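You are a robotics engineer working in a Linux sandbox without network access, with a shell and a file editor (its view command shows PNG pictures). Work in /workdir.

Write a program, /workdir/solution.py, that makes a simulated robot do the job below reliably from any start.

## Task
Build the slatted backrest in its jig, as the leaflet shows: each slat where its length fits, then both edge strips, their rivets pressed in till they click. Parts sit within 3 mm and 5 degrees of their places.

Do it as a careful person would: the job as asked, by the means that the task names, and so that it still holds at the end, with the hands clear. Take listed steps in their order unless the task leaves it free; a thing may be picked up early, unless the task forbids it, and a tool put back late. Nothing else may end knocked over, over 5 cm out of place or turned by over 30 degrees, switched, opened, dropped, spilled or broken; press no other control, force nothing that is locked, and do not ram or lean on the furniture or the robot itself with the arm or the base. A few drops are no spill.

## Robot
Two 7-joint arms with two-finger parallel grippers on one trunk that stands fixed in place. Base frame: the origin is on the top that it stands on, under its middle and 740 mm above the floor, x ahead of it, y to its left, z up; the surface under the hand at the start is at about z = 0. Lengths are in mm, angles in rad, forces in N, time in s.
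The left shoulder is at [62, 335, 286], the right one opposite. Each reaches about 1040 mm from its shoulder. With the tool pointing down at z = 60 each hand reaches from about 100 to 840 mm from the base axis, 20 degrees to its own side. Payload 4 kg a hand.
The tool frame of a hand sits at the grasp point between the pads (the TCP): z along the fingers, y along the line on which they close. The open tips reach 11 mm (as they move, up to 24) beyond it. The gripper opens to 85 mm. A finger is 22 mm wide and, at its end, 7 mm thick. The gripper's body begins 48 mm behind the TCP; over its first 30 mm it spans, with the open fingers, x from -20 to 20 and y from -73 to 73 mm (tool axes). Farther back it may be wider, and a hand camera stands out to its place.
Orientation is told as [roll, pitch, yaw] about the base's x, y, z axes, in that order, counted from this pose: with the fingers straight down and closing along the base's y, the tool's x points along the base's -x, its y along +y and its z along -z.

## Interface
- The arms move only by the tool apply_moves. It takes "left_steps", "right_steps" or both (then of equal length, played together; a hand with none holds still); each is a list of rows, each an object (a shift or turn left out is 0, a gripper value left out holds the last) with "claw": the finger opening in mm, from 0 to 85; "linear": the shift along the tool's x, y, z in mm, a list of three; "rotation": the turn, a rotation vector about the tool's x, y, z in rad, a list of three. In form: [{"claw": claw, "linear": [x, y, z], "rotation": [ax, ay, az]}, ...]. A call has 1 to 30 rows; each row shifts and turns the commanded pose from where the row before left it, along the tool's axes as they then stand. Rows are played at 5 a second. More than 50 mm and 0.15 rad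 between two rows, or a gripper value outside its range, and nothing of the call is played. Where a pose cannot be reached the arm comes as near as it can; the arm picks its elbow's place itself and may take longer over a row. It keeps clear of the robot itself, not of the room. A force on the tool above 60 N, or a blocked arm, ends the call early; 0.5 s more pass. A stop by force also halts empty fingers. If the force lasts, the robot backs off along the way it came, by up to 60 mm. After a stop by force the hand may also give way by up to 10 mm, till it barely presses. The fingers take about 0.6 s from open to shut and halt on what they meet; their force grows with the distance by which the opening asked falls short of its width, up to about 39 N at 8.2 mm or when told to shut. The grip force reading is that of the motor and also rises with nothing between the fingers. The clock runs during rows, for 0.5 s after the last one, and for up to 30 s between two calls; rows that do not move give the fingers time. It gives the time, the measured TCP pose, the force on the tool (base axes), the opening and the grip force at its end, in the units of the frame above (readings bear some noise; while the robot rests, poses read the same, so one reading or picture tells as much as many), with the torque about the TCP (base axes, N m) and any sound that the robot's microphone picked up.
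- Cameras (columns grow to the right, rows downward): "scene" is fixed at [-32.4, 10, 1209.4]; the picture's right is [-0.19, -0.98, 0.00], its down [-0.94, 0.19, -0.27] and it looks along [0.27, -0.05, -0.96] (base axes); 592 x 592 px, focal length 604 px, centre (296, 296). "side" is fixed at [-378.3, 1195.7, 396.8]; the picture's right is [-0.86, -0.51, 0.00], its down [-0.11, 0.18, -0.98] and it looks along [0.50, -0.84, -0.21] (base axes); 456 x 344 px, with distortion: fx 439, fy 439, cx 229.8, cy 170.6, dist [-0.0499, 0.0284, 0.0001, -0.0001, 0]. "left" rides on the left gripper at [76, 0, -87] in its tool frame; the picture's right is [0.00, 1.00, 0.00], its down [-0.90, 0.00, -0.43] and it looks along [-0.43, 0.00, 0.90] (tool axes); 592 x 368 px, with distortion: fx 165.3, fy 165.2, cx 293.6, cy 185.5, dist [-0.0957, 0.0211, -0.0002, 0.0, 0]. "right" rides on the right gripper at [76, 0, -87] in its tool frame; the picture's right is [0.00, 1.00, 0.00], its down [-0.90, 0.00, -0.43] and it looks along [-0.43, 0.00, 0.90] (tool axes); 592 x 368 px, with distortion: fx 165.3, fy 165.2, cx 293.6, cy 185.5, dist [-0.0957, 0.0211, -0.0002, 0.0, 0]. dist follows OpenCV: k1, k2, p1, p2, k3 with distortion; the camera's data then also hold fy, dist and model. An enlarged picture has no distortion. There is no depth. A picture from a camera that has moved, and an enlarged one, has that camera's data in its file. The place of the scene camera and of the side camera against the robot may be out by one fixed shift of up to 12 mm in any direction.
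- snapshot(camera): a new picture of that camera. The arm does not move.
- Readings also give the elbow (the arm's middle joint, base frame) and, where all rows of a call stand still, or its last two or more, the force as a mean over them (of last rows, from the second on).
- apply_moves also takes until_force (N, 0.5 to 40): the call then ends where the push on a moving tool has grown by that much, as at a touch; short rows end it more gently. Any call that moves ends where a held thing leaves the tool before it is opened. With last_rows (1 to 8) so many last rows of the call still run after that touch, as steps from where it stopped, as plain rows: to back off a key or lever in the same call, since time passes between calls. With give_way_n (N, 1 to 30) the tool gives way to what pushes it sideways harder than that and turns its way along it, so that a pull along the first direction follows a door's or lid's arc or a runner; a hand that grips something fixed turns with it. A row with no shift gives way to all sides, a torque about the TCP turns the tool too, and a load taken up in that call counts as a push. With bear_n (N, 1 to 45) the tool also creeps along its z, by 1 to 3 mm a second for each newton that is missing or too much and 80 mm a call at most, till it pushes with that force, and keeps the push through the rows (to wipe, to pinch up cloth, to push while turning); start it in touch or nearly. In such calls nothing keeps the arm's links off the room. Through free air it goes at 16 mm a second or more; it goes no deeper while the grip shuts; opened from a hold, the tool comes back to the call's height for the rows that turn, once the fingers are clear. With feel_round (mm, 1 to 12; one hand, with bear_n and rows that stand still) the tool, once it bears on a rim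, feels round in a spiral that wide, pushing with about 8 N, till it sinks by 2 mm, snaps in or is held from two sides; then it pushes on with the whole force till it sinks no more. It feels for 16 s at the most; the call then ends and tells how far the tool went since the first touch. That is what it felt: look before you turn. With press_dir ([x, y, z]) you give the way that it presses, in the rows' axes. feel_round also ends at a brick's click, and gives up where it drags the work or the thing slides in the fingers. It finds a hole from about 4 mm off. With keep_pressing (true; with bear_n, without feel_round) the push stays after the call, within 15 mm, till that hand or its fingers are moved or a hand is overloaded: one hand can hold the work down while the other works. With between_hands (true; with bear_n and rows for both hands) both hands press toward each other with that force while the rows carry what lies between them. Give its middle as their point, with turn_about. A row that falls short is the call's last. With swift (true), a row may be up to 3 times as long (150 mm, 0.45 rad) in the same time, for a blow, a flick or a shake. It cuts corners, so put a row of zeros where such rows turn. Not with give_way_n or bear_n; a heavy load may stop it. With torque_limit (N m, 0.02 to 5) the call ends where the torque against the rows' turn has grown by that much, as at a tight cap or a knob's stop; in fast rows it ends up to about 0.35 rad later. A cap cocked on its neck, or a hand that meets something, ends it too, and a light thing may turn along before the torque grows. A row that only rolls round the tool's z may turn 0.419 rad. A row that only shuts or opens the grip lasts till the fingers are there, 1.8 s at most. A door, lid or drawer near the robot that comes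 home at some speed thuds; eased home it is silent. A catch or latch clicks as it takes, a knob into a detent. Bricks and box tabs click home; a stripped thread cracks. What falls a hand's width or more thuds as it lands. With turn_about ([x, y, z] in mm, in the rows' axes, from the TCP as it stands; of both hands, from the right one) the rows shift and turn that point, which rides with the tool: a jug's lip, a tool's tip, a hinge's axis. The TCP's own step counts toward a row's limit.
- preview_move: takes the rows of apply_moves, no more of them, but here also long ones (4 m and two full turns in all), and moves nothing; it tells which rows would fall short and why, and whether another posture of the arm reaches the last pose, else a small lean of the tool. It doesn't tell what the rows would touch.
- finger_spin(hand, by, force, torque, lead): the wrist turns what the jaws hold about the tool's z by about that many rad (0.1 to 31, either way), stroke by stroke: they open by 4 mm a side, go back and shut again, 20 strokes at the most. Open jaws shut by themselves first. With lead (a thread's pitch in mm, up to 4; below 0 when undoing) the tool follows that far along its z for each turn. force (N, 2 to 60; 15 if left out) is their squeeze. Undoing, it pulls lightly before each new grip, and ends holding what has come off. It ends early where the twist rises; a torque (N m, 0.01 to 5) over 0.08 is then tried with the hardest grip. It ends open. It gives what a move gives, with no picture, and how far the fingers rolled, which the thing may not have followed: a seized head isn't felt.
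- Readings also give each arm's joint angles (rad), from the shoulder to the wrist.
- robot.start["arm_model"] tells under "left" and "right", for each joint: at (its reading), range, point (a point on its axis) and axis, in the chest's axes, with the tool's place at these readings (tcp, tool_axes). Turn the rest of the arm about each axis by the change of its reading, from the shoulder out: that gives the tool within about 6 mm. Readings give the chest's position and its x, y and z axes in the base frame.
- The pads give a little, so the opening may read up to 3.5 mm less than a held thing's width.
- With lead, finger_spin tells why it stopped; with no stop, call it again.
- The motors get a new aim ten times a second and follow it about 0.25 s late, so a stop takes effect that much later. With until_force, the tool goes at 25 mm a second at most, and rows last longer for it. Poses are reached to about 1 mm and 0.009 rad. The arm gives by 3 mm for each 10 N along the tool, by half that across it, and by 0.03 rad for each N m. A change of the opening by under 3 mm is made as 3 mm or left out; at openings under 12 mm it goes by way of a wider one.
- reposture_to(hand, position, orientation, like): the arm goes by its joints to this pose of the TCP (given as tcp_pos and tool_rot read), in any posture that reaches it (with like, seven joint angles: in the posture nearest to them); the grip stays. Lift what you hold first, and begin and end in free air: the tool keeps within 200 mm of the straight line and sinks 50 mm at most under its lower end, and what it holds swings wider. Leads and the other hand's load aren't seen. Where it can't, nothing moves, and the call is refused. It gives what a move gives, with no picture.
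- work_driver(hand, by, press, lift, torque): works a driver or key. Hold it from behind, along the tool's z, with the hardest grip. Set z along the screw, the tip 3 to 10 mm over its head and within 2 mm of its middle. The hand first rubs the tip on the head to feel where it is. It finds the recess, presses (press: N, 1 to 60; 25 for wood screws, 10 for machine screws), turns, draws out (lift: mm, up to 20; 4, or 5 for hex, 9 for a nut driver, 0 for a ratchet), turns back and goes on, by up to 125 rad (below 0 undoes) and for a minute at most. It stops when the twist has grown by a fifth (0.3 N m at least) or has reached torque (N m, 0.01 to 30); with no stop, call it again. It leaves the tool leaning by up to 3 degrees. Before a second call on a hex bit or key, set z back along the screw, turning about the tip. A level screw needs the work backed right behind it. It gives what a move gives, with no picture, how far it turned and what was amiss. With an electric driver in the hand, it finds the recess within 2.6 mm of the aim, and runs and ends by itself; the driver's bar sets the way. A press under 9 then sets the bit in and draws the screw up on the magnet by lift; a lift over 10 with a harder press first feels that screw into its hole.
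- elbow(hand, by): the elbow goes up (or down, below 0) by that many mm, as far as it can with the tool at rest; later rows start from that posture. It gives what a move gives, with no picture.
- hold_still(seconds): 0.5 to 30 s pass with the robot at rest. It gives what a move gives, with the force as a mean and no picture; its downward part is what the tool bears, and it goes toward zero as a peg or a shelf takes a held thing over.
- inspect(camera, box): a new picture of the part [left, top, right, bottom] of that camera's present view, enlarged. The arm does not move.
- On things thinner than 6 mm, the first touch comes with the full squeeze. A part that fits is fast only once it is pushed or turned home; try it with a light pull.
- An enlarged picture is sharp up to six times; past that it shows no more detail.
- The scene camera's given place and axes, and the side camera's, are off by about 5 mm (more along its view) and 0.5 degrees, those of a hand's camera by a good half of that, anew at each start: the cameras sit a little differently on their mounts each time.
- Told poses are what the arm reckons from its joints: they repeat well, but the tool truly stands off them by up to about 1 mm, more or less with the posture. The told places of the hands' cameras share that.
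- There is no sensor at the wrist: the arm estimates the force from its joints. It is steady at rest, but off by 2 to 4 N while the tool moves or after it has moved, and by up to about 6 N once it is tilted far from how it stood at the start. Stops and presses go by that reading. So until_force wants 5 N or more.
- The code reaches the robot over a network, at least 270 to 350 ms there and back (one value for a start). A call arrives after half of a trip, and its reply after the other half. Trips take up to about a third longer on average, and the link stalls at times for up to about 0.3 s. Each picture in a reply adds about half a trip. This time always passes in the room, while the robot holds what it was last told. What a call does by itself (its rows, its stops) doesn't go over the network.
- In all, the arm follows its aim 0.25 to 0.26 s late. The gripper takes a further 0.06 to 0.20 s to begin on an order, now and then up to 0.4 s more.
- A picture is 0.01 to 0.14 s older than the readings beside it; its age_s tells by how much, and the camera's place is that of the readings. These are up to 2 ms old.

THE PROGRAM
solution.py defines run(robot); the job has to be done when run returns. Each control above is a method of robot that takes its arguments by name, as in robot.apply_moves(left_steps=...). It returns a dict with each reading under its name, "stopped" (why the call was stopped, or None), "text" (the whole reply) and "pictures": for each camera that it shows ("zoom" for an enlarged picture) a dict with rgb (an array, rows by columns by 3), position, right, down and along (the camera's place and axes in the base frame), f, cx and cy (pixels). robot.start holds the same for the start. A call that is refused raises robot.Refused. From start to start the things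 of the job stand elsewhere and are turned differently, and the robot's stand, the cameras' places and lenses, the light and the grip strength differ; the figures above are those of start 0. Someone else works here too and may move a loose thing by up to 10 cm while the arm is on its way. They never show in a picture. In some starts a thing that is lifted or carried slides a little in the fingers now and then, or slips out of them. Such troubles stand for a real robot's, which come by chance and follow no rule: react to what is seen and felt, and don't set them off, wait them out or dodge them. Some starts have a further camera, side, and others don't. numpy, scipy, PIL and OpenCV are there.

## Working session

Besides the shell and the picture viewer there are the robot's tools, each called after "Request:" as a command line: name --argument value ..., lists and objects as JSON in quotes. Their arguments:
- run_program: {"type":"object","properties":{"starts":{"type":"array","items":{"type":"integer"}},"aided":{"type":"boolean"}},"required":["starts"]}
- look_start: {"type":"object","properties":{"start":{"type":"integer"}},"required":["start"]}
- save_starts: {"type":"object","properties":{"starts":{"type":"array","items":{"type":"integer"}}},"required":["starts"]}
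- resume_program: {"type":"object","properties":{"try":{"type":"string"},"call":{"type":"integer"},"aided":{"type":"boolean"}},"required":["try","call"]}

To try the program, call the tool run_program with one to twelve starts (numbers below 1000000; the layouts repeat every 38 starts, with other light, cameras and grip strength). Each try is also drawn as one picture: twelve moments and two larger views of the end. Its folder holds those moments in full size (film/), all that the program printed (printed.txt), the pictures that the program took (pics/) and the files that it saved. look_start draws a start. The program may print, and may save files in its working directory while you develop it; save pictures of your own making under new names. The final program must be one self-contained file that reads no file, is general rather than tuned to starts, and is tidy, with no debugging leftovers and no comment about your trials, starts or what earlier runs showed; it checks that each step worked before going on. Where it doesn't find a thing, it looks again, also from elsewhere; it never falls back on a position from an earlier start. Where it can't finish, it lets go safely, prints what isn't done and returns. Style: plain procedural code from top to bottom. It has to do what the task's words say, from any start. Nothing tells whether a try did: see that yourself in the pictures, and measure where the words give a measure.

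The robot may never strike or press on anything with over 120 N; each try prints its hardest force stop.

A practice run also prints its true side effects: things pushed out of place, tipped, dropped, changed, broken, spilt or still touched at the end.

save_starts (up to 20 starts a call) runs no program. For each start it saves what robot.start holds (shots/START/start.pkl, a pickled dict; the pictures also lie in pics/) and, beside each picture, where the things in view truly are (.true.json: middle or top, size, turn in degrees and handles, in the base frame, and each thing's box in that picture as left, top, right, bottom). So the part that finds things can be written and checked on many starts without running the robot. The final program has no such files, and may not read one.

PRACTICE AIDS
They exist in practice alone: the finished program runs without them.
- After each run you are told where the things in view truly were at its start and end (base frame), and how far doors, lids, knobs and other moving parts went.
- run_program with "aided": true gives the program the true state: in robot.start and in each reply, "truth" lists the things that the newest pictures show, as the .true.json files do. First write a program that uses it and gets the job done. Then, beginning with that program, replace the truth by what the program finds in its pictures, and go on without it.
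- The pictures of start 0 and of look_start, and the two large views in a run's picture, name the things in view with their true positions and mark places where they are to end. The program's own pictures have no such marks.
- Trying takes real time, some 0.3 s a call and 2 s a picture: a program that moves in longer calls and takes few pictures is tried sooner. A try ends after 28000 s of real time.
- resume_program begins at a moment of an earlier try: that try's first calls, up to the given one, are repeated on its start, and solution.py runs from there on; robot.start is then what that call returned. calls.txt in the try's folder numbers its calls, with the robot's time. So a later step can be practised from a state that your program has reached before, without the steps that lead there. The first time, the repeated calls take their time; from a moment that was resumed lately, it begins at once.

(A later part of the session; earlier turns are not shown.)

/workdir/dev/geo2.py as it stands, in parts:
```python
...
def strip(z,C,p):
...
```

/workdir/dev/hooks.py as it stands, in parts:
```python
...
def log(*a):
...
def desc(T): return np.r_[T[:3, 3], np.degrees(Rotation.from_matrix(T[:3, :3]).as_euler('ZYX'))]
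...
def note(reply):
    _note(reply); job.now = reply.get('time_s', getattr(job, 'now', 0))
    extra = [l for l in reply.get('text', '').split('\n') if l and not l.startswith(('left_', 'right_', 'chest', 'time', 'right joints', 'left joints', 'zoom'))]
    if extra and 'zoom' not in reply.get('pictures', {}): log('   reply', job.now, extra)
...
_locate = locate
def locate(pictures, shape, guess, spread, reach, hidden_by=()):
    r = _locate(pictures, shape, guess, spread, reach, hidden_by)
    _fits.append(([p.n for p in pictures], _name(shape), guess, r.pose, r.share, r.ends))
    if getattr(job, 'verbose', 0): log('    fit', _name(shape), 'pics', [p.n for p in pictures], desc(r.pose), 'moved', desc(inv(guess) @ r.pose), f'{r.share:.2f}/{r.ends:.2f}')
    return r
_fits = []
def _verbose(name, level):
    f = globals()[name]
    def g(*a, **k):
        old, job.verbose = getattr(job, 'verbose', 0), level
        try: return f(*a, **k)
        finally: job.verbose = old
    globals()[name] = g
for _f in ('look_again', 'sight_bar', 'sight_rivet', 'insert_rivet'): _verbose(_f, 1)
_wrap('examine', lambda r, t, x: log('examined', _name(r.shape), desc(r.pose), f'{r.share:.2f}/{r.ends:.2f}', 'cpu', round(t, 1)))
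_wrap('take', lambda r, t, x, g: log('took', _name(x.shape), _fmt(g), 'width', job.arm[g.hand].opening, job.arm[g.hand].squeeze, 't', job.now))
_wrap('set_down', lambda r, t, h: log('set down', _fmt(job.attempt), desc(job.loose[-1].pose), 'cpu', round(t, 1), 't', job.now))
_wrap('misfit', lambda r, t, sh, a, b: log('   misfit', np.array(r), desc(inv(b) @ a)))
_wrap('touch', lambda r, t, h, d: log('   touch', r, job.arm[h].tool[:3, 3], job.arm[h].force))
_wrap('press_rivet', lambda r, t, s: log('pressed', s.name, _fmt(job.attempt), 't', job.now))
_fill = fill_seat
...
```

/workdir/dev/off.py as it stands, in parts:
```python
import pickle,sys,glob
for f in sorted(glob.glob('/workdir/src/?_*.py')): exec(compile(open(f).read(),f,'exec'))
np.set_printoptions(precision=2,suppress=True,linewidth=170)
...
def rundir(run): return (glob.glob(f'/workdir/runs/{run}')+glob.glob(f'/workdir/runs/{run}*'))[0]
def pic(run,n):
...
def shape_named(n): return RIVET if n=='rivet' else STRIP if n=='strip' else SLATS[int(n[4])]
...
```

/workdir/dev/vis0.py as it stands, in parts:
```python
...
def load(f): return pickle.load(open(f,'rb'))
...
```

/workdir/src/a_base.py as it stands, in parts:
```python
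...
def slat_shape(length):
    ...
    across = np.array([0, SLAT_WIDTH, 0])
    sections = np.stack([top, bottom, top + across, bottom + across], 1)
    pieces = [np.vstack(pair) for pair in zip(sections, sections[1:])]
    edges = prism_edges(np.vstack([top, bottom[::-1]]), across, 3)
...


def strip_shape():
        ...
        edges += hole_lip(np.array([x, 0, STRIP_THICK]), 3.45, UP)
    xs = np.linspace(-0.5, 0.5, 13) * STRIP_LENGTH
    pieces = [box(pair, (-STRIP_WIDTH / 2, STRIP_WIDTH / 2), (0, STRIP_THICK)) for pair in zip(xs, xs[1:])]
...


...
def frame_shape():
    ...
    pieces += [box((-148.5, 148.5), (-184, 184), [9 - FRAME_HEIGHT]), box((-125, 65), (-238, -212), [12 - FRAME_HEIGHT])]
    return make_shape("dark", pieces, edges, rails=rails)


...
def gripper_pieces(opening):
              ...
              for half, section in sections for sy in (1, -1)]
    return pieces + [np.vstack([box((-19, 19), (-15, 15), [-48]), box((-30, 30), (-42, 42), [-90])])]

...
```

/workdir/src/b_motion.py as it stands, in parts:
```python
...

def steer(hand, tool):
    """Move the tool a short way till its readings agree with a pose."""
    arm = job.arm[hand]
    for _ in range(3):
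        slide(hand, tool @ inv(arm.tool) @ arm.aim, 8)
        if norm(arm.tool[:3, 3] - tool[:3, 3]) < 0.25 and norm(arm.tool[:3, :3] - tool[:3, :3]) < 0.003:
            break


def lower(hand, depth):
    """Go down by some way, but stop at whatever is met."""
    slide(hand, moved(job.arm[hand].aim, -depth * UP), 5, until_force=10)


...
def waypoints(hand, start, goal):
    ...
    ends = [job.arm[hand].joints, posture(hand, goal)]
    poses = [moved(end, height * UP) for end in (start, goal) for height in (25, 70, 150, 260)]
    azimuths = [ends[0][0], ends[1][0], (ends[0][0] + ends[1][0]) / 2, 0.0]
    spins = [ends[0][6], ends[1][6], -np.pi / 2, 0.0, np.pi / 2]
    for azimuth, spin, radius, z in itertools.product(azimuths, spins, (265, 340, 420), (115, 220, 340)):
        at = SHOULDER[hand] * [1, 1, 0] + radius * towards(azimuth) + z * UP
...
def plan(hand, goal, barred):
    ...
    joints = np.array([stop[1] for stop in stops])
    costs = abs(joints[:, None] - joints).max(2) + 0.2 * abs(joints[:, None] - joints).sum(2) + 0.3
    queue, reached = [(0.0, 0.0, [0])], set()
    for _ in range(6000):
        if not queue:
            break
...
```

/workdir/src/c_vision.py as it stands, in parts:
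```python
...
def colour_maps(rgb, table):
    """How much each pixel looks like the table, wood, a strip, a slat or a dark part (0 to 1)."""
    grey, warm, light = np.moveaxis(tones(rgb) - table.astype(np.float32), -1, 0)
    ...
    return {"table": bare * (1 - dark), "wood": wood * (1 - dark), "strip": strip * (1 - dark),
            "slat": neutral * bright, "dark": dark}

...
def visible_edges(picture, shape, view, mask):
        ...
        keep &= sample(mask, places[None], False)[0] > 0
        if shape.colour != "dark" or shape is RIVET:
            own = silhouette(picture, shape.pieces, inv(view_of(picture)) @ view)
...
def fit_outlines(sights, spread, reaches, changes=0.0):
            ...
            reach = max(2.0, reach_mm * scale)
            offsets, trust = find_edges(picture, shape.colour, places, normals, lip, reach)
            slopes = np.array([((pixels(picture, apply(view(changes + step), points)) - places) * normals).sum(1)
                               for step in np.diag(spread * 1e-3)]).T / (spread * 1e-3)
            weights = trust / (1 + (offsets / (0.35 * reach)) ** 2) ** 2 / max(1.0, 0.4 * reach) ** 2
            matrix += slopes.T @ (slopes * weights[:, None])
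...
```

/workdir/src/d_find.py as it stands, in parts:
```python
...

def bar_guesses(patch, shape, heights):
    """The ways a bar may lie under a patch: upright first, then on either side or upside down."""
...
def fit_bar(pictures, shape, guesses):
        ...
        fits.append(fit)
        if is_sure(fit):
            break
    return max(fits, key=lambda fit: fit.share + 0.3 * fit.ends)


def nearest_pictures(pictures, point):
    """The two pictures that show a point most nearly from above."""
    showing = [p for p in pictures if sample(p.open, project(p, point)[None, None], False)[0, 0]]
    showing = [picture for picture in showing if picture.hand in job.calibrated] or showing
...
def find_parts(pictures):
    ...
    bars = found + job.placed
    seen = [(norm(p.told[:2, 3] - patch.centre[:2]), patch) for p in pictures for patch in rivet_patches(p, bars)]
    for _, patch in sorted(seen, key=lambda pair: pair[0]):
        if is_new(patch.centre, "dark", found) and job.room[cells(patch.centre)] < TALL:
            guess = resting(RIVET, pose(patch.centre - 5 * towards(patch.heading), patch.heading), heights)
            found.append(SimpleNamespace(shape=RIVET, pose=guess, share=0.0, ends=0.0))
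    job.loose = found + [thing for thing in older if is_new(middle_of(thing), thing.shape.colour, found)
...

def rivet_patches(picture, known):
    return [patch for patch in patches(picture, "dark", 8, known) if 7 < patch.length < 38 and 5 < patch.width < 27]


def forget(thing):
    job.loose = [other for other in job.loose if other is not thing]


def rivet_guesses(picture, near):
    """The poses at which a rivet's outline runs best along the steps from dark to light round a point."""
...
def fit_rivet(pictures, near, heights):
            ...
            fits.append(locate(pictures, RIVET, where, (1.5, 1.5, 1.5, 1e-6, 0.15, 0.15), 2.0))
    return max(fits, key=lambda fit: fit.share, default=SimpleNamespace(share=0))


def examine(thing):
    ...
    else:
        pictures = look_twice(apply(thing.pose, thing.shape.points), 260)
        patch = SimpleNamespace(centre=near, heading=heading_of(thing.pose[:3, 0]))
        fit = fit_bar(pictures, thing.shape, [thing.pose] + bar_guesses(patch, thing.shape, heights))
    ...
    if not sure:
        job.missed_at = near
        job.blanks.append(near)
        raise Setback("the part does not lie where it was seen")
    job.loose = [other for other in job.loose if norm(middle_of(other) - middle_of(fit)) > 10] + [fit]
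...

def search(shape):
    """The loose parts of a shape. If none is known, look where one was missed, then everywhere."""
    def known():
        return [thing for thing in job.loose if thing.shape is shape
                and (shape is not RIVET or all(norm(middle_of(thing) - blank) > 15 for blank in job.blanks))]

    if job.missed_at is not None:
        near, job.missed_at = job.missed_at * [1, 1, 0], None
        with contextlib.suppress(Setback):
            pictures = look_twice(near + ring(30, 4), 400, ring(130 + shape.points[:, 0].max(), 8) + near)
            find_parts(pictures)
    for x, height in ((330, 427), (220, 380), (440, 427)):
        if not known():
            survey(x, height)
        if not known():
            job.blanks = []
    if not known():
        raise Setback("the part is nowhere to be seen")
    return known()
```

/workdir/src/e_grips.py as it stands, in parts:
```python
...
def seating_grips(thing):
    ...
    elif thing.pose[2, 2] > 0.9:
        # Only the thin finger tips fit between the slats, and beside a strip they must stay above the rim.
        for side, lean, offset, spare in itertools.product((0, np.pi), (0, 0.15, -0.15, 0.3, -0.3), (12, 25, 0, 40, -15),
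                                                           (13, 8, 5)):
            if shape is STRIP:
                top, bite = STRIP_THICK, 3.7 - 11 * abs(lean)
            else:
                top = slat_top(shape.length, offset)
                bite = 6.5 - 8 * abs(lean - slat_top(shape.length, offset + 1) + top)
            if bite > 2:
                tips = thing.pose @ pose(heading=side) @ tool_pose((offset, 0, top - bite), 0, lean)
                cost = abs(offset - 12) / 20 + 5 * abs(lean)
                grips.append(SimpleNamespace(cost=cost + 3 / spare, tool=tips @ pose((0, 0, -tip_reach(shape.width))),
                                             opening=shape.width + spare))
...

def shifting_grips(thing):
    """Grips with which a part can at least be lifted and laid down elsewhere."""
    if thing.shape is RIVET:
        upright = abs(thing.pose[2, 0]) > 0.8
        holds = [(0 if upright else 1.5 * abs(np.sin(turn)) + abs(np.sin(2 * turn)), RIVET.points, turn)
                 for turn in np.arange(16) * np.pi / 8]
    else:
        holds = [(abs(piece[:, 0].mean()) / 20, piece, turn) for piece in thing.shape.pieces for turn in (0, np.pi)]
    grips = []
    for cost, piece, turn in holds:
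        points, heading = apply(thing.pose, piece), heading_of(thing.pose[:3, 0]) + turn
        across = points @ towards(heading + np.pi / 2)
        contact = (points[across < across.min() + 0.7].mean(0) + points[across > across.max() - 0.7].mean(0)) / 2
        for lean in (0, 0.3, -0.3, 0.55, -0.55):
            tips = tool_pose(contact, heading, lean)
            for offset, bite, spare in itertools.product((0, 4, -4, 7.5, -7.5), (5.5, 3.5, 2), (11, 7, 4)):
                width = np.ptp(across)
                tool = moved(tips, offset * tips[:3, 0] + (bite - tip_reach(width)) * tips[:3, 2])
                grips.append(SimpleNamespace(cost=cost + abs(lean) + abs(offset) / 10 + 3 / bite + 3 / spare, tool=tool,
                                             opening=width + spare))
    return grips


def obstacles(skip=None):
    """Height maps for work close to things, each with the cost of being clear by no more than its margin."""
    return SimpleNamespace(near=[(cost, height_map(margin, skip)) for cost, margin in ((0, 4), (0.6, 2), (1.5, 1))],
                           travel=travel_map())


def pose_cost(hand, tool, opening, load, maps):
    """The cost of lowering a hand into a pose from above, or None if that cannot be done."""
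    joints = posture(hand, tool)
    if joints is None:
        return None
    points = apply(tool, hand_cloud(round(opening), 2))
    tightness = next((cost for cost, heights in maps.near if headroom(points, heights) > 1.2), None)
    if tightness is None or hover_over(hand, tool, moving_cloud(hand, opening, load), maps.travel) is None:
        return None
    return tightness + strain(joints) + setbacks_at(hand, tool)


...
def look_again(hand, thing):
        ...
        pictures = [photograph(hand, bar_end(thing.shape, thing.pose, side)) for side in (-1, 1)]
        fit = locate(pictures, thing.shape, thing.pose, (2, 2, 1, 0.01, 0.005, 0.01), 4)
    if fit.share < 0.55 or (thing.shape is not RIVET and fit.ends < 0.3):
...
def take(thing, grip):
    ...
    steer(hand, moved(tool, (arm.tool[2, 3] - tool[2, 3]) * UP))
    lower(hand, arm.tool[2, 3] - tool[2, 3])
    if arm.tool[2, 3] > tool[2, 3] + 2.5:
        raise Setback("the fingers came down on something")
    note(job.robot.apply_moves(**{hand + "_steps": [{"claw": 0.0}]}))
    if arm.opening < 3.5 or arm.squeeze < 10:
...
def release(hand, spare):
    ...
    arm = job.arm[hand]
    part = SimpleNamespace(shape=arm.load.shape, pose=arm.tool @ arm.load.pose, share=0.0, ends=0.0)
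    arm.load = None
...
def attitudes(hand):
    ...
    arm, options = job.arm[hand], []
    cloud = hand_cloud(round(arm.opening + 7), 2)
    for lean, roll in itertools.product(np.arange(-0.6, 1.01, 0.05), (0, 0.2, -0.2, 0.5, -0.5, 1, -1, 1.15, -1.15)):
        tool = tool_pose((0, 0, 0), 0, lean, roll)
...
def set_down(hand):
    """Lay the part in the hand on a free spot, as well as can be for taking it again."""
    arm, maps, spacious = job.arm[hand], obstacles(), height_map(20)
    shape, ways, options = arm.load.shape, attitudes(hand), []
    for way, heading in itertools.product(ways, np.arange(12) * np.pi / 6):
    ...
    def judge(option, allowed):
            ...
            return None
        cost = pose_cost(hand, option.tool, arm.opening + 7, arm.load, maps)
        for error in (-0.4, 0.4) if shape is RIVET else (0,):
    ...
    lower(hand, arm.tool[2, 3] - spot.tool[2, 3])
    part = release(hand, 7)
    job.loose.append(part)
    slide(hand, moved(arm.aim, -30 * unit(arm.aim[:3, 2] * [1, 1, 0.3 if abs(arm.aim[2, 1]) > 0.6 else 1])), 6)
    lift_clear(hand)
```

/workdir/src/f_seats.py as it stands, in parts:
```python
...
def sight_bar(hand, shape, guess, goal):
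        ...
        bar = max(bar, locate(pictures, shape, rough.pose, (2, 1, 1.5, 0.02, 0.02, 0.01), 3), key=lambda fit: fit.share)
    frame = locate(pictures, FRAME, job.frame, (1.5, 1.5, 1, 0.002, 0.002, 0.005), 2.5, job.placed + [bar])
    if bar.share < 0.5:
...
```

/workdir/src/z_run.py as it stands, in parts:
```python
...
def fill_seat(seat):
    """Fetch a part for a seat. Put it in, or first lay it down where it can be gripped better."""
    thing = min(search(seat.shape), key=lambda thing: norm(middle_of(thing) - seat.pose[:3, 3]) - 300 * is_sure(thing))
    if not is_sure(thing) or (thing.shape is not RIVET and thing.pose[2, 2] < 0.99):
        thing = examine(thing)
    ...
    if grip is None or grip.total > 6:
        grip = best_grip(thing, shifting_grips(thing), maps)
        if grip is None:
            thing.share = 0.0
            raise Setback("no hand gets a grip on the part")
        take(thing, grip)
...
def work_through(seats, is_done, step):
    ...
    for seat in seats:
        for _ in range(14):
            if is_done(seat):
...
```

View /workdir/view/a.png

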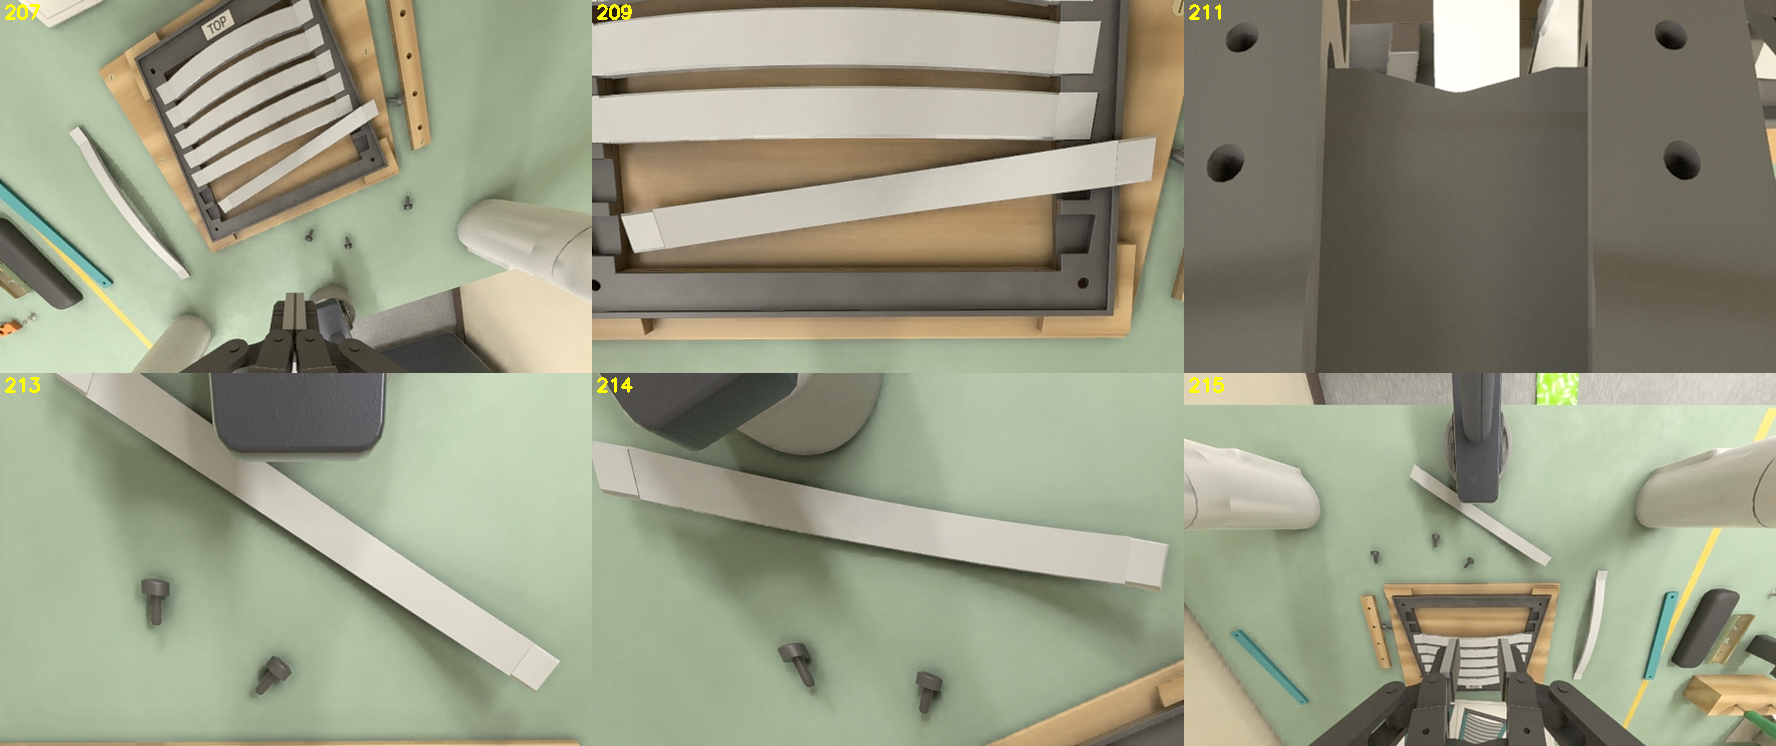

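```bash
cd /workdir && cat > dev/ed.py <<'EOF'
import glob
def sub(old, new):
    hits=[f for f in sorted(glob.glob('/workdir/src/?_*.py')) if old in open(f).read()]
    assert len(hits)==1 and open(hits[0]).read().count(old)==1, (hits, old)
    t=open(hits[0]).read(); open(hits[0],'w').write(t.replace(old,new))
def redef(name, text):
    import re
    for f in sorted(glob.glob('/workdir/src/?_*.py')):
        t=open(f).read(); m=re.search(r'^def '+name+r'\(.*?(?=\n\n\n\S|\Z)',t,re.S|re.M)
        if m:
            new=t[:m.start()]+text.strip('\n')+t[m.end():]
            new=re.sub(r'\n{4,}','\n\n\n',new).rstrip('\n')+'\n'; open(f,'w').write(new); return
    raise KeyError(name)
EOF
python - <<'EOF'
exec(open('/workdir/dev/ed.py').read())
sub('box((-19, 19), (-15, 15), [-48])','box((-19, 19), (-15, 15), [-53.5])')
sub('''    return make_shape("dark", pieces, edges, rails=rails)''','''    return make_shape("grey", pieces, edges, rails=rails)''')
sub('''    sections = np.stack([top, bottom, top + across, bottom + across], 1)
    pieces = [np.vstack(pair) for pair in zip(sections, sections[1:])]''','''    corners = np.stack([top, bottom, top + across, bottom + across], 1)
    sections = [np.linspace(first, second, 4) for first, second in zip(corners, corners[1:])]
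    pieces = [np.vstack(section[k:k + 2]) for section in sections for k in range(3)]''')
sub('''    xs = np.linspace(-0.5, 0.5, 13) * STRIP_LENGTH''','''    xs = np.linspace(-0.5, 0.5, 34) * STRIP_LENGTH''')
sub('''"slat": neutral * bright, "dark": dark}''','''"grey": neutral, "slat": neutral * bright, "dark": dark}''')
sub('''"""How much each pixel looks like the table, wood, a strip, a slat or a dark part (0 to 1)."""''','''"""How much each pixel looks like the table, wood, a strip, any grey, a slat or a dark part (0 to 1)."""''')
sub('''        if shape.colour != "dark" or shape is RIVET:''','''        if shape.colour in ("slat", "strip") or shape is RIVET:''')
sub('''            offsets, trust = find_edges(picture, shape.colour, places, normals, lip, reach)
''','''            offsets, trust = find_edges(picture, shape.colour, places, normals, lip, reach)
            if shape is FRAME and reach_mm > 1.3:
                trust[lip] = 0  # Shadows in the pockets look like their lips, so the rim comes first.
''')
redef('locate','''
def locate(pictures, shape, guess, spread, reach, hidden_by=()):
    """Refine a shape's pose. spread: shifts and turns about its own axes and, for a slat, its stretch.

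    A picture from a second place may be a little off against the first.
    The result's share is the part of the outline that lies on edges; ends is the same for a bar's ends.
    """
    def view(picture):
        apart = norm(picture.told[:3, 3] - pictures[0].told[:3, 3]) > 5
        return lambda changes: (view_of(picture) @ moved(guess, apart * changes[7:]) @ nudge(changes)
                                @ np.diag([1 + changes[6], 1, 1, 1]))

    sights = [(picture, shape, uncovered(picture, hidden_by), view(picture)) for picture in pictures]
    reaches = [*np.geomspace(reach, 0.6, 3 + int(2 * np.log(reach / 0.6))), 0.6]
    changes, points, hits = fit_outlines(sights, (*spread, 1e-6)[:7] + (0.3, 0.3, 0.3), reaches)
    at_ends = abs(points[:, 0]) > shape.points[:, 0].max() - 0.5
    return SimpleNamespace(shape=shape, pose=guess @ nudge(changes), stretch=1 + changes[6],
                           share=hits.sum() / max(len(hits), 20),
                           ends=1.0 if shape is RIVET else hits[at_ends].sum() / max(at_ends.sum(), 5))
''')
redef('steer','''
def steer(hand, tool):
    """Move the tool a short way to a pose, and take up as much as can be of the arm's dead band."""
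    arm = job.arm[hand]
    slide(hand, tool, 8)
    for tolerance in (0.3, 0.35, 0.4, 0.5, 0.6):
        shift = apply(tool, 35 * UP) - apply(arm.tool, 35 * UP)
        turn = Rotation.from_matrix(arm.tool[:3, :3].T @ tool[:3, :3]).as_rotvec()
        turn[abs(turn) < 0.005] = 0
        if norm(shift[:2]) < tolerance and not turn.any():
            break
        slide(hand, moved(arm.aim, 0.6 * shift) @ nudge(np.r_[0, 0, 0, 0.5 * turn]))
''')
sub('''    poses = [moved(end, height * UP) for end in (start, goal) for height in (25, 70, 150, 260)]''','''    poses = [moved(end, height * UP) for end in (start, goal) for height in (10, 25, 45, 80, 150, 260)]''')
sub('''(265, 340, 420), (115, 220, 340)):''','''(265, 340, 420), (90, 130, 220, 340)):''')
sub('''.sum(2) + 0.3
''','''.sum(2) + 0.3
    if arm.load is not None:
        costs += np.array([max(0, stop[0][2, 3] - goal[2, 3]) / 80 for stop in stops])  # Parts are carried low.
''')
sub('''        if is_sure(fit):
            break
    return max(fits, key=lambda fit: fit.share + 0.3 * fit.ends)
''','''        if is_sure(fit):
            break
    fit = max(fits, key=lambda fit: fit.share + 0.3 * fit.ends)
    heading, pitch, roll = Rotation.from_matrix(fit.pose[:3, :3]).as_euler("ZYX")
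    if abs(pitch) < 0.03 and abs(np.sin(2 * roll)) < 0.25 and apply(fit.pose, fit.shape.points)[:, 2].min() < 5:
        fit.pose = on_table(fit.shape, pose(fit.pose[:3, 3], heading, 0, round(2 * roll / np.pi) * np.pi / 2))
    return fit
''')
sub('''def bar_guesses(''','''def on_table(shape, where):
    return moved(where, (0.3 - apply(where, shape.points)[:, 2].min()) * UP)


def bar_guesses(''')
sub('''            found.append(SimpleNamespace(shape=RIVET, pose=guess, share=0.0, ends=0.0))''','''            found.append(SimpleNamespace(shape=RIVET, pose=guess, share=0.5 * patch.surround, ends=0.0))''')
sub('''    seen = [(norm(p.told[:2, 3] - patch.centre[:2]), patch) for p in pictures for patch in rivet_patches(p, bars)]
''','''    seen = [(norm(p.told[:2, 3] - patch.centre[:2]), patch) for p in pictures for patch in rivet_patches(p, bars)]
''')
redef('rivet_patches','''
def rivet_patches(picture, known):
    """Dark patches of a rivet's size. Those with table or wood all round are the likeliest."""
    found = [patch for patch in patches(picture, "dark", 8, known) if 7 < patch.length < 38 and 5 < patch.width < 27]
    for patch in found:
        around = project(picture, patch.centre + ring(22, 24))[None]
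        patch.surround = sample(picture.colours["table"] + picture.colours["wood"], around).mean()
    return found
''')
sub('''    return max(fits, key=lambda fit: fit.share, default=SimpleNamespace(share=0))
''','''    fit = max(fits, key=lambda fit: fit.share, default=SimpleNamespace(pose=pose(near), share=0))
    if apply(fit.pose, RIVET.points)[:, 2].min() < 3.5:
        height = on_table(RIVET, fit.pose)[2, 3]
        fit.pose[:3, 3] = ground_points(pictures[0], project(pictures[0], fit.pose[:3, 3]), height)[0]
    return fit
''')
sub('''        pictures = look_twice(apply(thing.pose, thing.shape.points), 260)
''','''        points = apply(thing.pose, thing.shape.points)
        pictures = look_twice(points, 260, (points[::8, None] + ring(25, 4)).reshape(-1, 3))
''')
redef('search','''
def search(shape):
    """The loose part that is likeliest to be of a shape. If there is none, look where one was missed, then everywhere."""
    def candidates():
        return [thing for thing in job.loose
                if (thing.shape is shape or thing.shape.colour == shape.colour and not is_sure(thing))
                and all(norm(middle_of(thing) - blank) > 15 for blank in job.blanks)]

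    if job.missed_at is not None:
        near, job.missed_at = job.missed_at * [1, 1, 0], None
        with contextlib.suppress(Setback):
            find_parts(look_twice(near + ring(30, 4), 400, ring(130 + shape.points[:, 0].max(), 8) + near))
    for x, height in ((330, 427), (220, 380), (440, 427)):
        if not candidates():
            survey(x, height)
        if not candidates():
            job.blanks = []
    if not candidates():
        raise Setback("the part is nowhere to be seen")
    return candidates()
''')
sub('''        job.missed_at = near
        job.blanks.append(near)
''','''        job.missed_at = near if thing.share > 0.25 or thing.shape is not RIVET else None
        job.blanks += [near] * (thing.shape is RIVET)
''')
sub('''"""The loose part that is likeliest to be of a shape. If there is none, look where one was missed, then everywhere."""''','''"""The loose parts that may be of a shape. If none is known, look where one was missed, then everywhere."""''')
sub('''    thing = min(search(seat.shape), key=lambda thing: norm(middle_of(thing) - seat.pose[:3, 3]) - 300 * is_sure(thing))
''','''    thing = min(search(seat.shape), key=lambda thing: (thing.shape is not seat.shape, thing.share < 0.25,
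                                                       norm(middle_of(thing) - seat.pose[:3, 3]) - 300 * thing.share))
''')
sub('''            thing.share = 0.0
''','''            thing.ends = 0.0
            job.blanks.append(middle_of(thing))
''')
sub('''pose=arm.tool @ arm.load.pose, share=0.0, ends=0.0)''','''pose=arm.tool @ arm.load.pose, share=1.0, ends=0.0)''')
sub('''        for _ in range(14):''','''        for _ in range(18):''')
sub('''        # Only the thin finger tips fit between the slats, and beside a strip they must stay above the rim.
        for side, lean, offset, spare in itertools.product((0, np.pi), (0, 0.15, -0.15, 0.3, -0.3), (12, 25, 0, 40, -15),
                                                           (13, 8, 5)):
            if shape is STRIP:
                top, bite = STRIP_THICK, 3.7 - 11 * abs(lean)
            else:
                top = slat_top(shape.length, offset)
                bite = 6.5 - 8 * abs(lean - slat_top(shape.length, offset + 1) + top)
            if bite > 2:
                tips = thing.pose @ pose(heading=side) @ tool_pose((offset, 0, top - bite), 0, lean)
                cost = abs(offset - 12) / 20 + 5 * abs(lean)
''','''        # Only the thin finger tips fit between the slats, and beside a strip they come down on the rim.
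        for side, lean, offset, less, spare in itertools.product((0, np.pi), (0, 0.15, -0.15, 0.3, -0.3),
                                                                 (12, 25, 0, 40, -15), (0, 1.5), (13, 8, 5)):
            if shape is STRIP:
                top, bite = STRIP_THICK, 5.5 - 11 * abs(lean) - less
            else:
                top = slat_top(shape.length, offset)
                bite = 6.5 - 8 * abs(lean - slat_top(shape.length, offset + 1) + top) - less
            if bite > 3.5:
                tips = thing.pose @ pose(heading=side) @ tool_pose((offset, 0, top - bite), 0, lean)
                cost = abs(offset - 12) / 20 + 5 * abs(lean) + less
''')
redef('shifting_grips','''
def shifting_grips(thing):
    """Grips with which a part can at least be lifted and laid down elsewhere."""
    shape, along = thing.shape, heading_of(thing.pose[:3, 0])
    if shape is RIVET:
        # Best across its head; between the jig and the holder the fingers can only close along the gap.
        turns = np.r_[np.arange(16) * np.pi / 8, np.arange(4) * np.pi / 2 + heading_of(job.frame[:3, 0]) - along]
        lying = abs(thing.pose[2, 0]) < 0.8
        holds = [(lying * (1.5 * abs(np.sin(turn)) + abs(np.sin(2 * turn))), shape.points, turn) for turn in turns]
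        offsets = np.arange(-9, 9.1, 1.5)
    else:
        # A slat on its back is taken near an end, so that its arch can be tipped onto the table.
        best = 0.33 * shape.length * (thing.pose[2, 2] < -0.5 and shape is not STRIP)
        holds = [(abs(abs(piece[:, 0].mean()) - best) / 20, piece, turn) for piece in shape.pieces[1::3] for turn in (0, np.pi)]
        offsets = (0, 5, -5)
    grips = []
    for cost, piece, turn in holds:
        points = apply(thing.pose, piece)
        across = points @ towards(along + turn + np.pi / 2)
        contact = (points[across < across.min() + 1.5].mean(0) + points[across > across.max() - 1.5].mean(0)) / 2
        width = np.ptp(across)
        for lean, bite in itertools.product((0, 0.3, -0.3, 0.55, -0.55), (5.5, 3.5, 2)):
            tool = tool_pose(contact, along + turn, lean) @ pose((0, 0, bite - tip_reach(width)))
            grips += [SimpleNamespace(cost=cost + abs(lean) + abs(offset) / 10 + 4 / bite + 3 / spare,
                                      tool=moved(tool, offset * tool[:3, 0]), opening=width + spare)
                      for offset in offsets for spare in (11, 7, 4)]
    return grips
''')
redef('pose_cost','''
def pose_cost(hand, tool, opening, load, maps):
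    """The cost of lowering a hand into a pose from above, or None if that cannot be done."""
    points = apply(tool, hand_cloud(round(opening), 2))
    if headroom(points, maps.near[-1][1]) <= 1.2 or (joints := posture(hand, tool)) is None:
        return None
    if hover_over(hand, tool, moving_cloud(hand, opening, load), maps.travel) is None:
        return None
    tightness = next(cost for cost, heights in maps.near if headroom(points, heights) > 1.2)
    return tightness + strain(joints) + setbacks_at(hand, tool)
''')
sub('''    frame = locate(pictures, FRAME, job.frame, (1.5, 1.5, 1, 0.002, 0.002, 0.005), 2.5, job.placed + [bar])''','''    frame = locate(pictures, FRAME, job.frame, (1.5, 1.5, 0.5, 0.002, 0.002, 0.005), 4, job.placed + [bar])''')
sub('''        fit = locate(pictures, thing.shape, thing.pose, (2, 2, 1, 0.01, 0.005, 0.01), 4)''','''        fit = locate(pictures, thing.shape, thing.pose, (2, 2, 0.7, 0.02, 0.005, 0.01), 4)''')
sub('''    lower(hand, arm.tool[2, 3] - tool[2, 3])
    if arm.tool[2, 3] > tool[2, 3] + 2.5:
        raise Setback("the fingers came down on something")
''','''    if lower(hand, arm.tool[2, 3] - tool[2, 3]):
        if arm.tool[2, 3] > tool[2, 3] + 2.5:
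            raise Setback("the fingers came down on something")
        rise(hand, 2)  # The tips reach further as the fingers close.
''')
sub('''    """Go down by some way, but stop at whatever is met."""
    slide(hand, moved(job.arm[hand].aim, -depth * UP), 5, until_force=10)''','''    """Go down by some way, but stop at whatever is met; tells whether there was something."""
    return bool(slide(hand, moved(job.arm[hand].aim, -depth * UP), 5, until_force=10)["stopped"])''')
sub('''    cloud = hand_cloud(round(arm.opening + 7), 2)
    for lean, roll in itertools.product(np.arange(-0.6, 1.01, 0.05), (0, 0.2, -0.2, 0.5, -0.5, 1, -1, 1.15, -1.15)):''','''    cloud = hand_cloud(round(arm.opening + 5), 2)
    rolls = [0] if arm.load.shape is RIVET else np.arange(-1.3, 1.31, 0.1)
    for lean, roll in itertools.product(np.arange(-0.6, 1.01, 0.05), rolls):''')
sub('''    arm, maps, spacious = job.arm[hand], obstacles(), height_map(20)
''','''    arm, maps = job.arm[hand], obstacles()
    spacious = np.maximum(part_heights(20), job.room_for_links)
''')
sub('''pose_cost(hand, option.tool, arm.opening + 7, arm.load, maps)''','''pose_cost(hand, option.tool, arm.opening + 5, arm.load, maps)''')
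sub('''    part = release(hand, 7)
    job.loose.append(part)
    slide(hand, moved(arm.aim, -30 * unit(arm.aim[:3, 2] * [1, 1, 0.3 if abs(arm.aim[2, 1]) > 0.6 else 1])), 6)
''','''    part = release(hand, 5)
    job.loose.append(part)
    rolled = abs(arm.aim[2, 1]) > 0.6
    if rolled:
        job.missed_at = middle_of(part)
    slide(hand, moved(arm.aim, -30 * unit(arm.aim[:3, 2] * [1, 1, 0.1 if rolled else 1])), 4)
''')
EOF
sed -i "s/not l.startswith(('left_'/not l.startswith(('stops so far', 'left_'/" dev/hooks.py
cat > /tmp/a.py <<'EOF'
exec(open('/workdir/dev/off.py').read())
run='019_start0'; F=pickle.load(open(rundir(run)+'/fits.pkl','rb')); import os
js=sorted(glob.glob(rundir(run)+'/job*.pkl')); J=[pickle.load(open(f,'rb')) for f in js]
job.frame=J[0]['frame']; seats={s.name:s for l in list_seats() for s in l}
for i,(ps,name,g,T,sh,e) in enumerate(F):
    if name=='frame' and len(ps)==2 and (ps[0]<60 or 192<ps[0]<232):
        d=[j for j in J if j['n']<=ps[0]][-1]; job.placed=[seats[n] for n in d['placed']]
        P=[pic(run,n) for n in ps]; b=F[i-1]
        bar=locate(P,shape_named(b[1]),b[2],(2,1,1.5,0.02,0.02,0.01),3)
        f=locate(P,FRAME,job.frame,(1.5,1.5,0.5,0.002,0.002,0.005),4,job.placed+[bar])
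        print(ps,P[0].hand,desc(T)[:4],round(sh,2),'->',desc(f.pose)[:4],round(f.share,2),'bar',desc(bar.pose),round(bar.share,2),round(bar.ends,2))
EOF
python /tmp/a.py; python dev/t4.py 018_start1 018_start13 018_start14
```

```text
[18, 19] right [360.36 -15.61  24.5    0.14] 0.89 -> [360.28 -15.56  24.4    0.1 ] 0.84 bar [444.21 -15.23  39.48  89.9    0.2   -0.03] 0.99 1.0
[20, 21] right [360.3  -15.53  24.34   0.15] 0.93 -> [360.31 -15.53  24.28   0.15] 0.92 bar [443.74 -15.22  27.42  90.22  -0.15  -0.29] 0.98 1.0
[22, 23] right [360.47 -15.51  24.48   0.17] 0.94 -> [360.5  -15.5   24.37   0.17] 0.93 bar [444.29 -16.24  27.08  90.33   0.25   0.57] 1.0 1.0
[24, 25] right [360.19 -15.55  24.43   0.16] 0.92 -> [360.21 -15.54  24.33   0.16] 0.93 bar [444.99 -15.15  26.81  90.32   0.27  -0.05] 1.0 1.0
[26, 27] right [360.55 -15.51  24.45   0.25] 0.93 -> [360.57 -15.5   24.35   0.25] 0.93 bar [444.62 -15.05  17.39  90.36  -0.05   0.07] 1.0 1.0
[28, 29] right [360.58 -15.59  24.59   0.22] 0.93 -> [360.49 -15.5   24.45   0.17] 0.91 bar [444.79 -15.05  17.85  90.35   0.17  -0.02] 1.0 1.0
[32, 33] left [361.27 -14.75  25.05   0.02] 0.86 -> [361.25 -14.71  24.7    0.  ] 0.82 bar [417.1  -16.71  38.78  89.9    0.01  -1.48] 0.98 1.0
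[34, 35] left [362.14 -14.93  24.47   0.24] 0.8 -> [361.55 -14.57  24.92  -0.02] 0.89 bar [417.97 -14.68  28.06  89.84   0.42  -0.07] 1.0 1.0
[36, 37] left [361.73 -15.96  24.     0.18] 0.3 -> [361.46 -14.34  24.82   0.01] 0.89 bar [418.85 -14.5   27.52  90.35   0.43  -0.04] 1.0 1.0
[38, 39] left [361.86 -14.73  24.52   0.02] 0.91 -> [361.78 -14.75  24.98  -0.  ] 0.91 bar [416.87 -15.73  24.76  90.4    0.03   1.39] 0.98 1.0
[40, 41] left [361.97 -15.88  23.96   0.28] 0.38 -> [361.55 -14.56  25.02   0.  ] 0.93 bar [417.93 -13.92  17.12  89.96   0.21   0.06] 0.97 1.0
[42, 43] left [362.1  -15.74  23.91   0.37] 0.28 -> [361.37 -14.45  24.94  -0.02] 0.87 bar [417.78 -13.93  17.16  89.97   0.18  -0.14] 0.96 1.0
[46, 47] right [359.8  -16.07  24.07   0.24] 1.0 -> [359.83 -16.09  23.95   0.23] 0.96 bar [388.5  -17.17  39.01  90.31   0.    -1.05] 0.99 1.0
[48, 49] right [360.08 -16.15  23.95   0.23] 1.0 -> [360.09 -16.12  24.03   0.23] 1.0 bar [388.19 -16.17  26.82  90.26   0.34  -0.33] 0.95 1.0
[50, 51] right [360.05 -16.03  24.25   0.23] 1.0 -> [360.05 -16.05  24.19   0.22] 1.0 bar [387.3  -17.03  21.93  89.75   1.74   0.51] 0.98 1.0
[52, 53] right [359.75 -16.2   23.66   0.23] 1.0 -> [359.82 -16.11  23.92   0.23] 1.0 bar [386.83 -17.63  32.02  89.75   1.6    0.6 ] 0.99 1.0
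[54, 55] right [360.13 -16.06  23.8    0.21] 1.0 -> [360.16 -16.01  23.96   0.21] 1.0 bar [388.97 -16.11  26.98  90.24  -0.17   0.2 ] 1.0 1.0
[56, 57] right [359.76 -16.15  23.96   0.22] 1.0 -> [359.77 -16.13  24.03   0.22] 1.0 bar [389.05 -16.5   24.07  90.41   0.42  -0.24] 1.0 1.0
[58, 59] right [360.05 -16.12  23.76   0.23] 1.0 -> [360.06 -16.09  23.85   0.24] 0.97 bar [388.94 -15.73  34.5   90.43  -0.09   0.11] 0.99 1.0
[194, 195] right [361.01 -15.5   24.2    0.19] 0.97 -> [361.02 -15.49  24.15   0.2 ] 0.79 bar [ 360.5  -141.05   39.03 -170.58    0.24    0.21] 1.0 1.0
[196, 197] right [360.94 -14.99  24.17   0.23] 0.99 -> [360.82 -15.27  24.14   0.36] 1.0 bar [ 361.8  -140.18   30.65 -170.04    0.39    0.13] 1.0 1.0
[198, 199] right [360.71 -15.02  24.13   0.32] 1.0 -> [360.65 -15.15  24.13   0.38] 1.0 bar [ 361.14 -139.84   23.85 -169.99    0.2     0.11] 0.99 1.0
[200, 201] right [360.5  -15.55  24.12   0.26] 0.97 -> [360.34 -15.3   24.12   0.41] 1.0 bar [ 360.92 -139.98   23.32 -169.95   -0.1     0.07] 1.0 1.0
[204, 205] left [361.11 -14.96  24.26   0.63] 0.61 -> [361.95 -14.32  24.95   0.09] 0.94 bar [360.59 110.12  37.92  -9.8   -0.12  -0.3 ] 0.95 1.0
[206, 207] left [360.7  -13.72  24.24   0.1 ] 0.55 -> [362.28 -13.94  24.23   0.07] 1.0 bar [359.66 109.83  29.79  -8.75  -0.13   0.36] 0.95 1.0
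[208, 209] left [360.19 -16.01  24.08   0.13] 0.03 -> [362.27 -14.11  24.22   0.07] 1.0 bar [360.85 111.62  30.65  -9.26   0.43   0.54] 0.96 1.0
[210, 211] left [359.89 -13.73  24.11   0.11] 0.52 -> [362.37 -14.13  24.23   0.08] 1.0 bar [360.86 108.84  29.22  -9.76  -0.16   0.12] 0.97 1.0
[212, 213] left [358.95 -13.47  23.92   0.11] 0.96 -> [362.52 -14.06  24.25   0.07] 1.0 bar [360.7  111.28  23.48  -9.83  -0.12   0.4 ] 0.97 1.0
[214, 215] left [360.72 -14.12  24.22   0.09] 0.56 -> [362.16 -14.13  24.22  -0.07] 0.93 bar [360.18 111.36  29.9   -9.85  -0.07   0.59] 0.94 1.0
[216, 217] left [358.98 -15.95  23.88   0.06] 0.69 -> [362.61 -13.96  24.24   0.06] 0.9 bar [361.49 110.81  30.97  -9.45  -0.07  -0.25] 0.97 1.0
[218, 219] left [360.22 -14.04  24.14   0.11] 0.55 -> [362.27 -14.34  24.23   0.07] 1.0 bar [359.39 108.49  30.68  -9.71  -0.13  -0.13] 0.98 1.0
[220, 221] left [360.83 -13.85  24.25   0.08] 0.58 -> [362.27 -14.04  24.23   0.05] 1.0 bar [361.51 110.51  23.68  -9.65  -0.     0.01] 0.96 1.0
[222, 223] left [358.74 -16.93  23.85   0.05] 1.0 -> [362.08 -13.99  24.91   0.03] 0.98 bar [361.09 110.83  24.21  -9.62   0.48   0.23] 0.93 0.5
[228, 229] right [361.26 -16.03  24.31   0.27] 1.0 -> [361.37 -16.13  24.18   0.33] 1.0 bar [359.87 108.57  41.66  -9.46   0.34   0.27] 1.0 1.0
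[230, 231] right [361.41 -15.97  24.37   0.28] 1.0 -> [361.5  -15.98  24.2    0.28] 1.0 bar [360.68 108.74  30.23  -9.78  -0.09   0.21] 1.0 1.0
018_start1 left [-0.87 -4.06 -1.41  0.22 -0.06 -0.09] [ 359.92 -115.62   23.63   -0.03] pad [ 2.48 -0.65 -2.41  2.62  0.21 -1.08] 0.82
018_start1 right [0.69 1.27 9.6  0.04 0.06 0.46] [ 361.38 -115.53   23.89    0.02] pad [ 0.72 -0.29 -0.59  0.8   0.04 -0.97] 0.81
018_start13 left [-3.07 -2.5  -0.28 -0.05 -0.03 -0.29] [ 361.29 -115.77   23.88    0.03] pad [ 3.33 -0.04 -1.99  3.19 -0.28 -0.23] 0.85
018_start13 right [ 2.55 -1.6  -4.49  0.26  0.12 -0.08] [ 361.16 -114.66   24.09   -0.03] pad [ 1.33 -0.24  0.78  1.24  0.08  0.52] 0.79
018_start14 left [ 0.79  1.04 -3.55 -0.19 -0.15  0.29] [360.91 -13.82  24.19   0.19] pad [ 3.85 -1.02  0.27  3.79 -0.39 -0.74] 0.86
018_start14 right [ 1.39  0.19 -7.04  0.26 -0.04  0.03] [361.06 -14.82  24.07  -0.05] pad [ 1.93 -0.39 -2.16  1.95 -0.13 -0.35] 0.88
```

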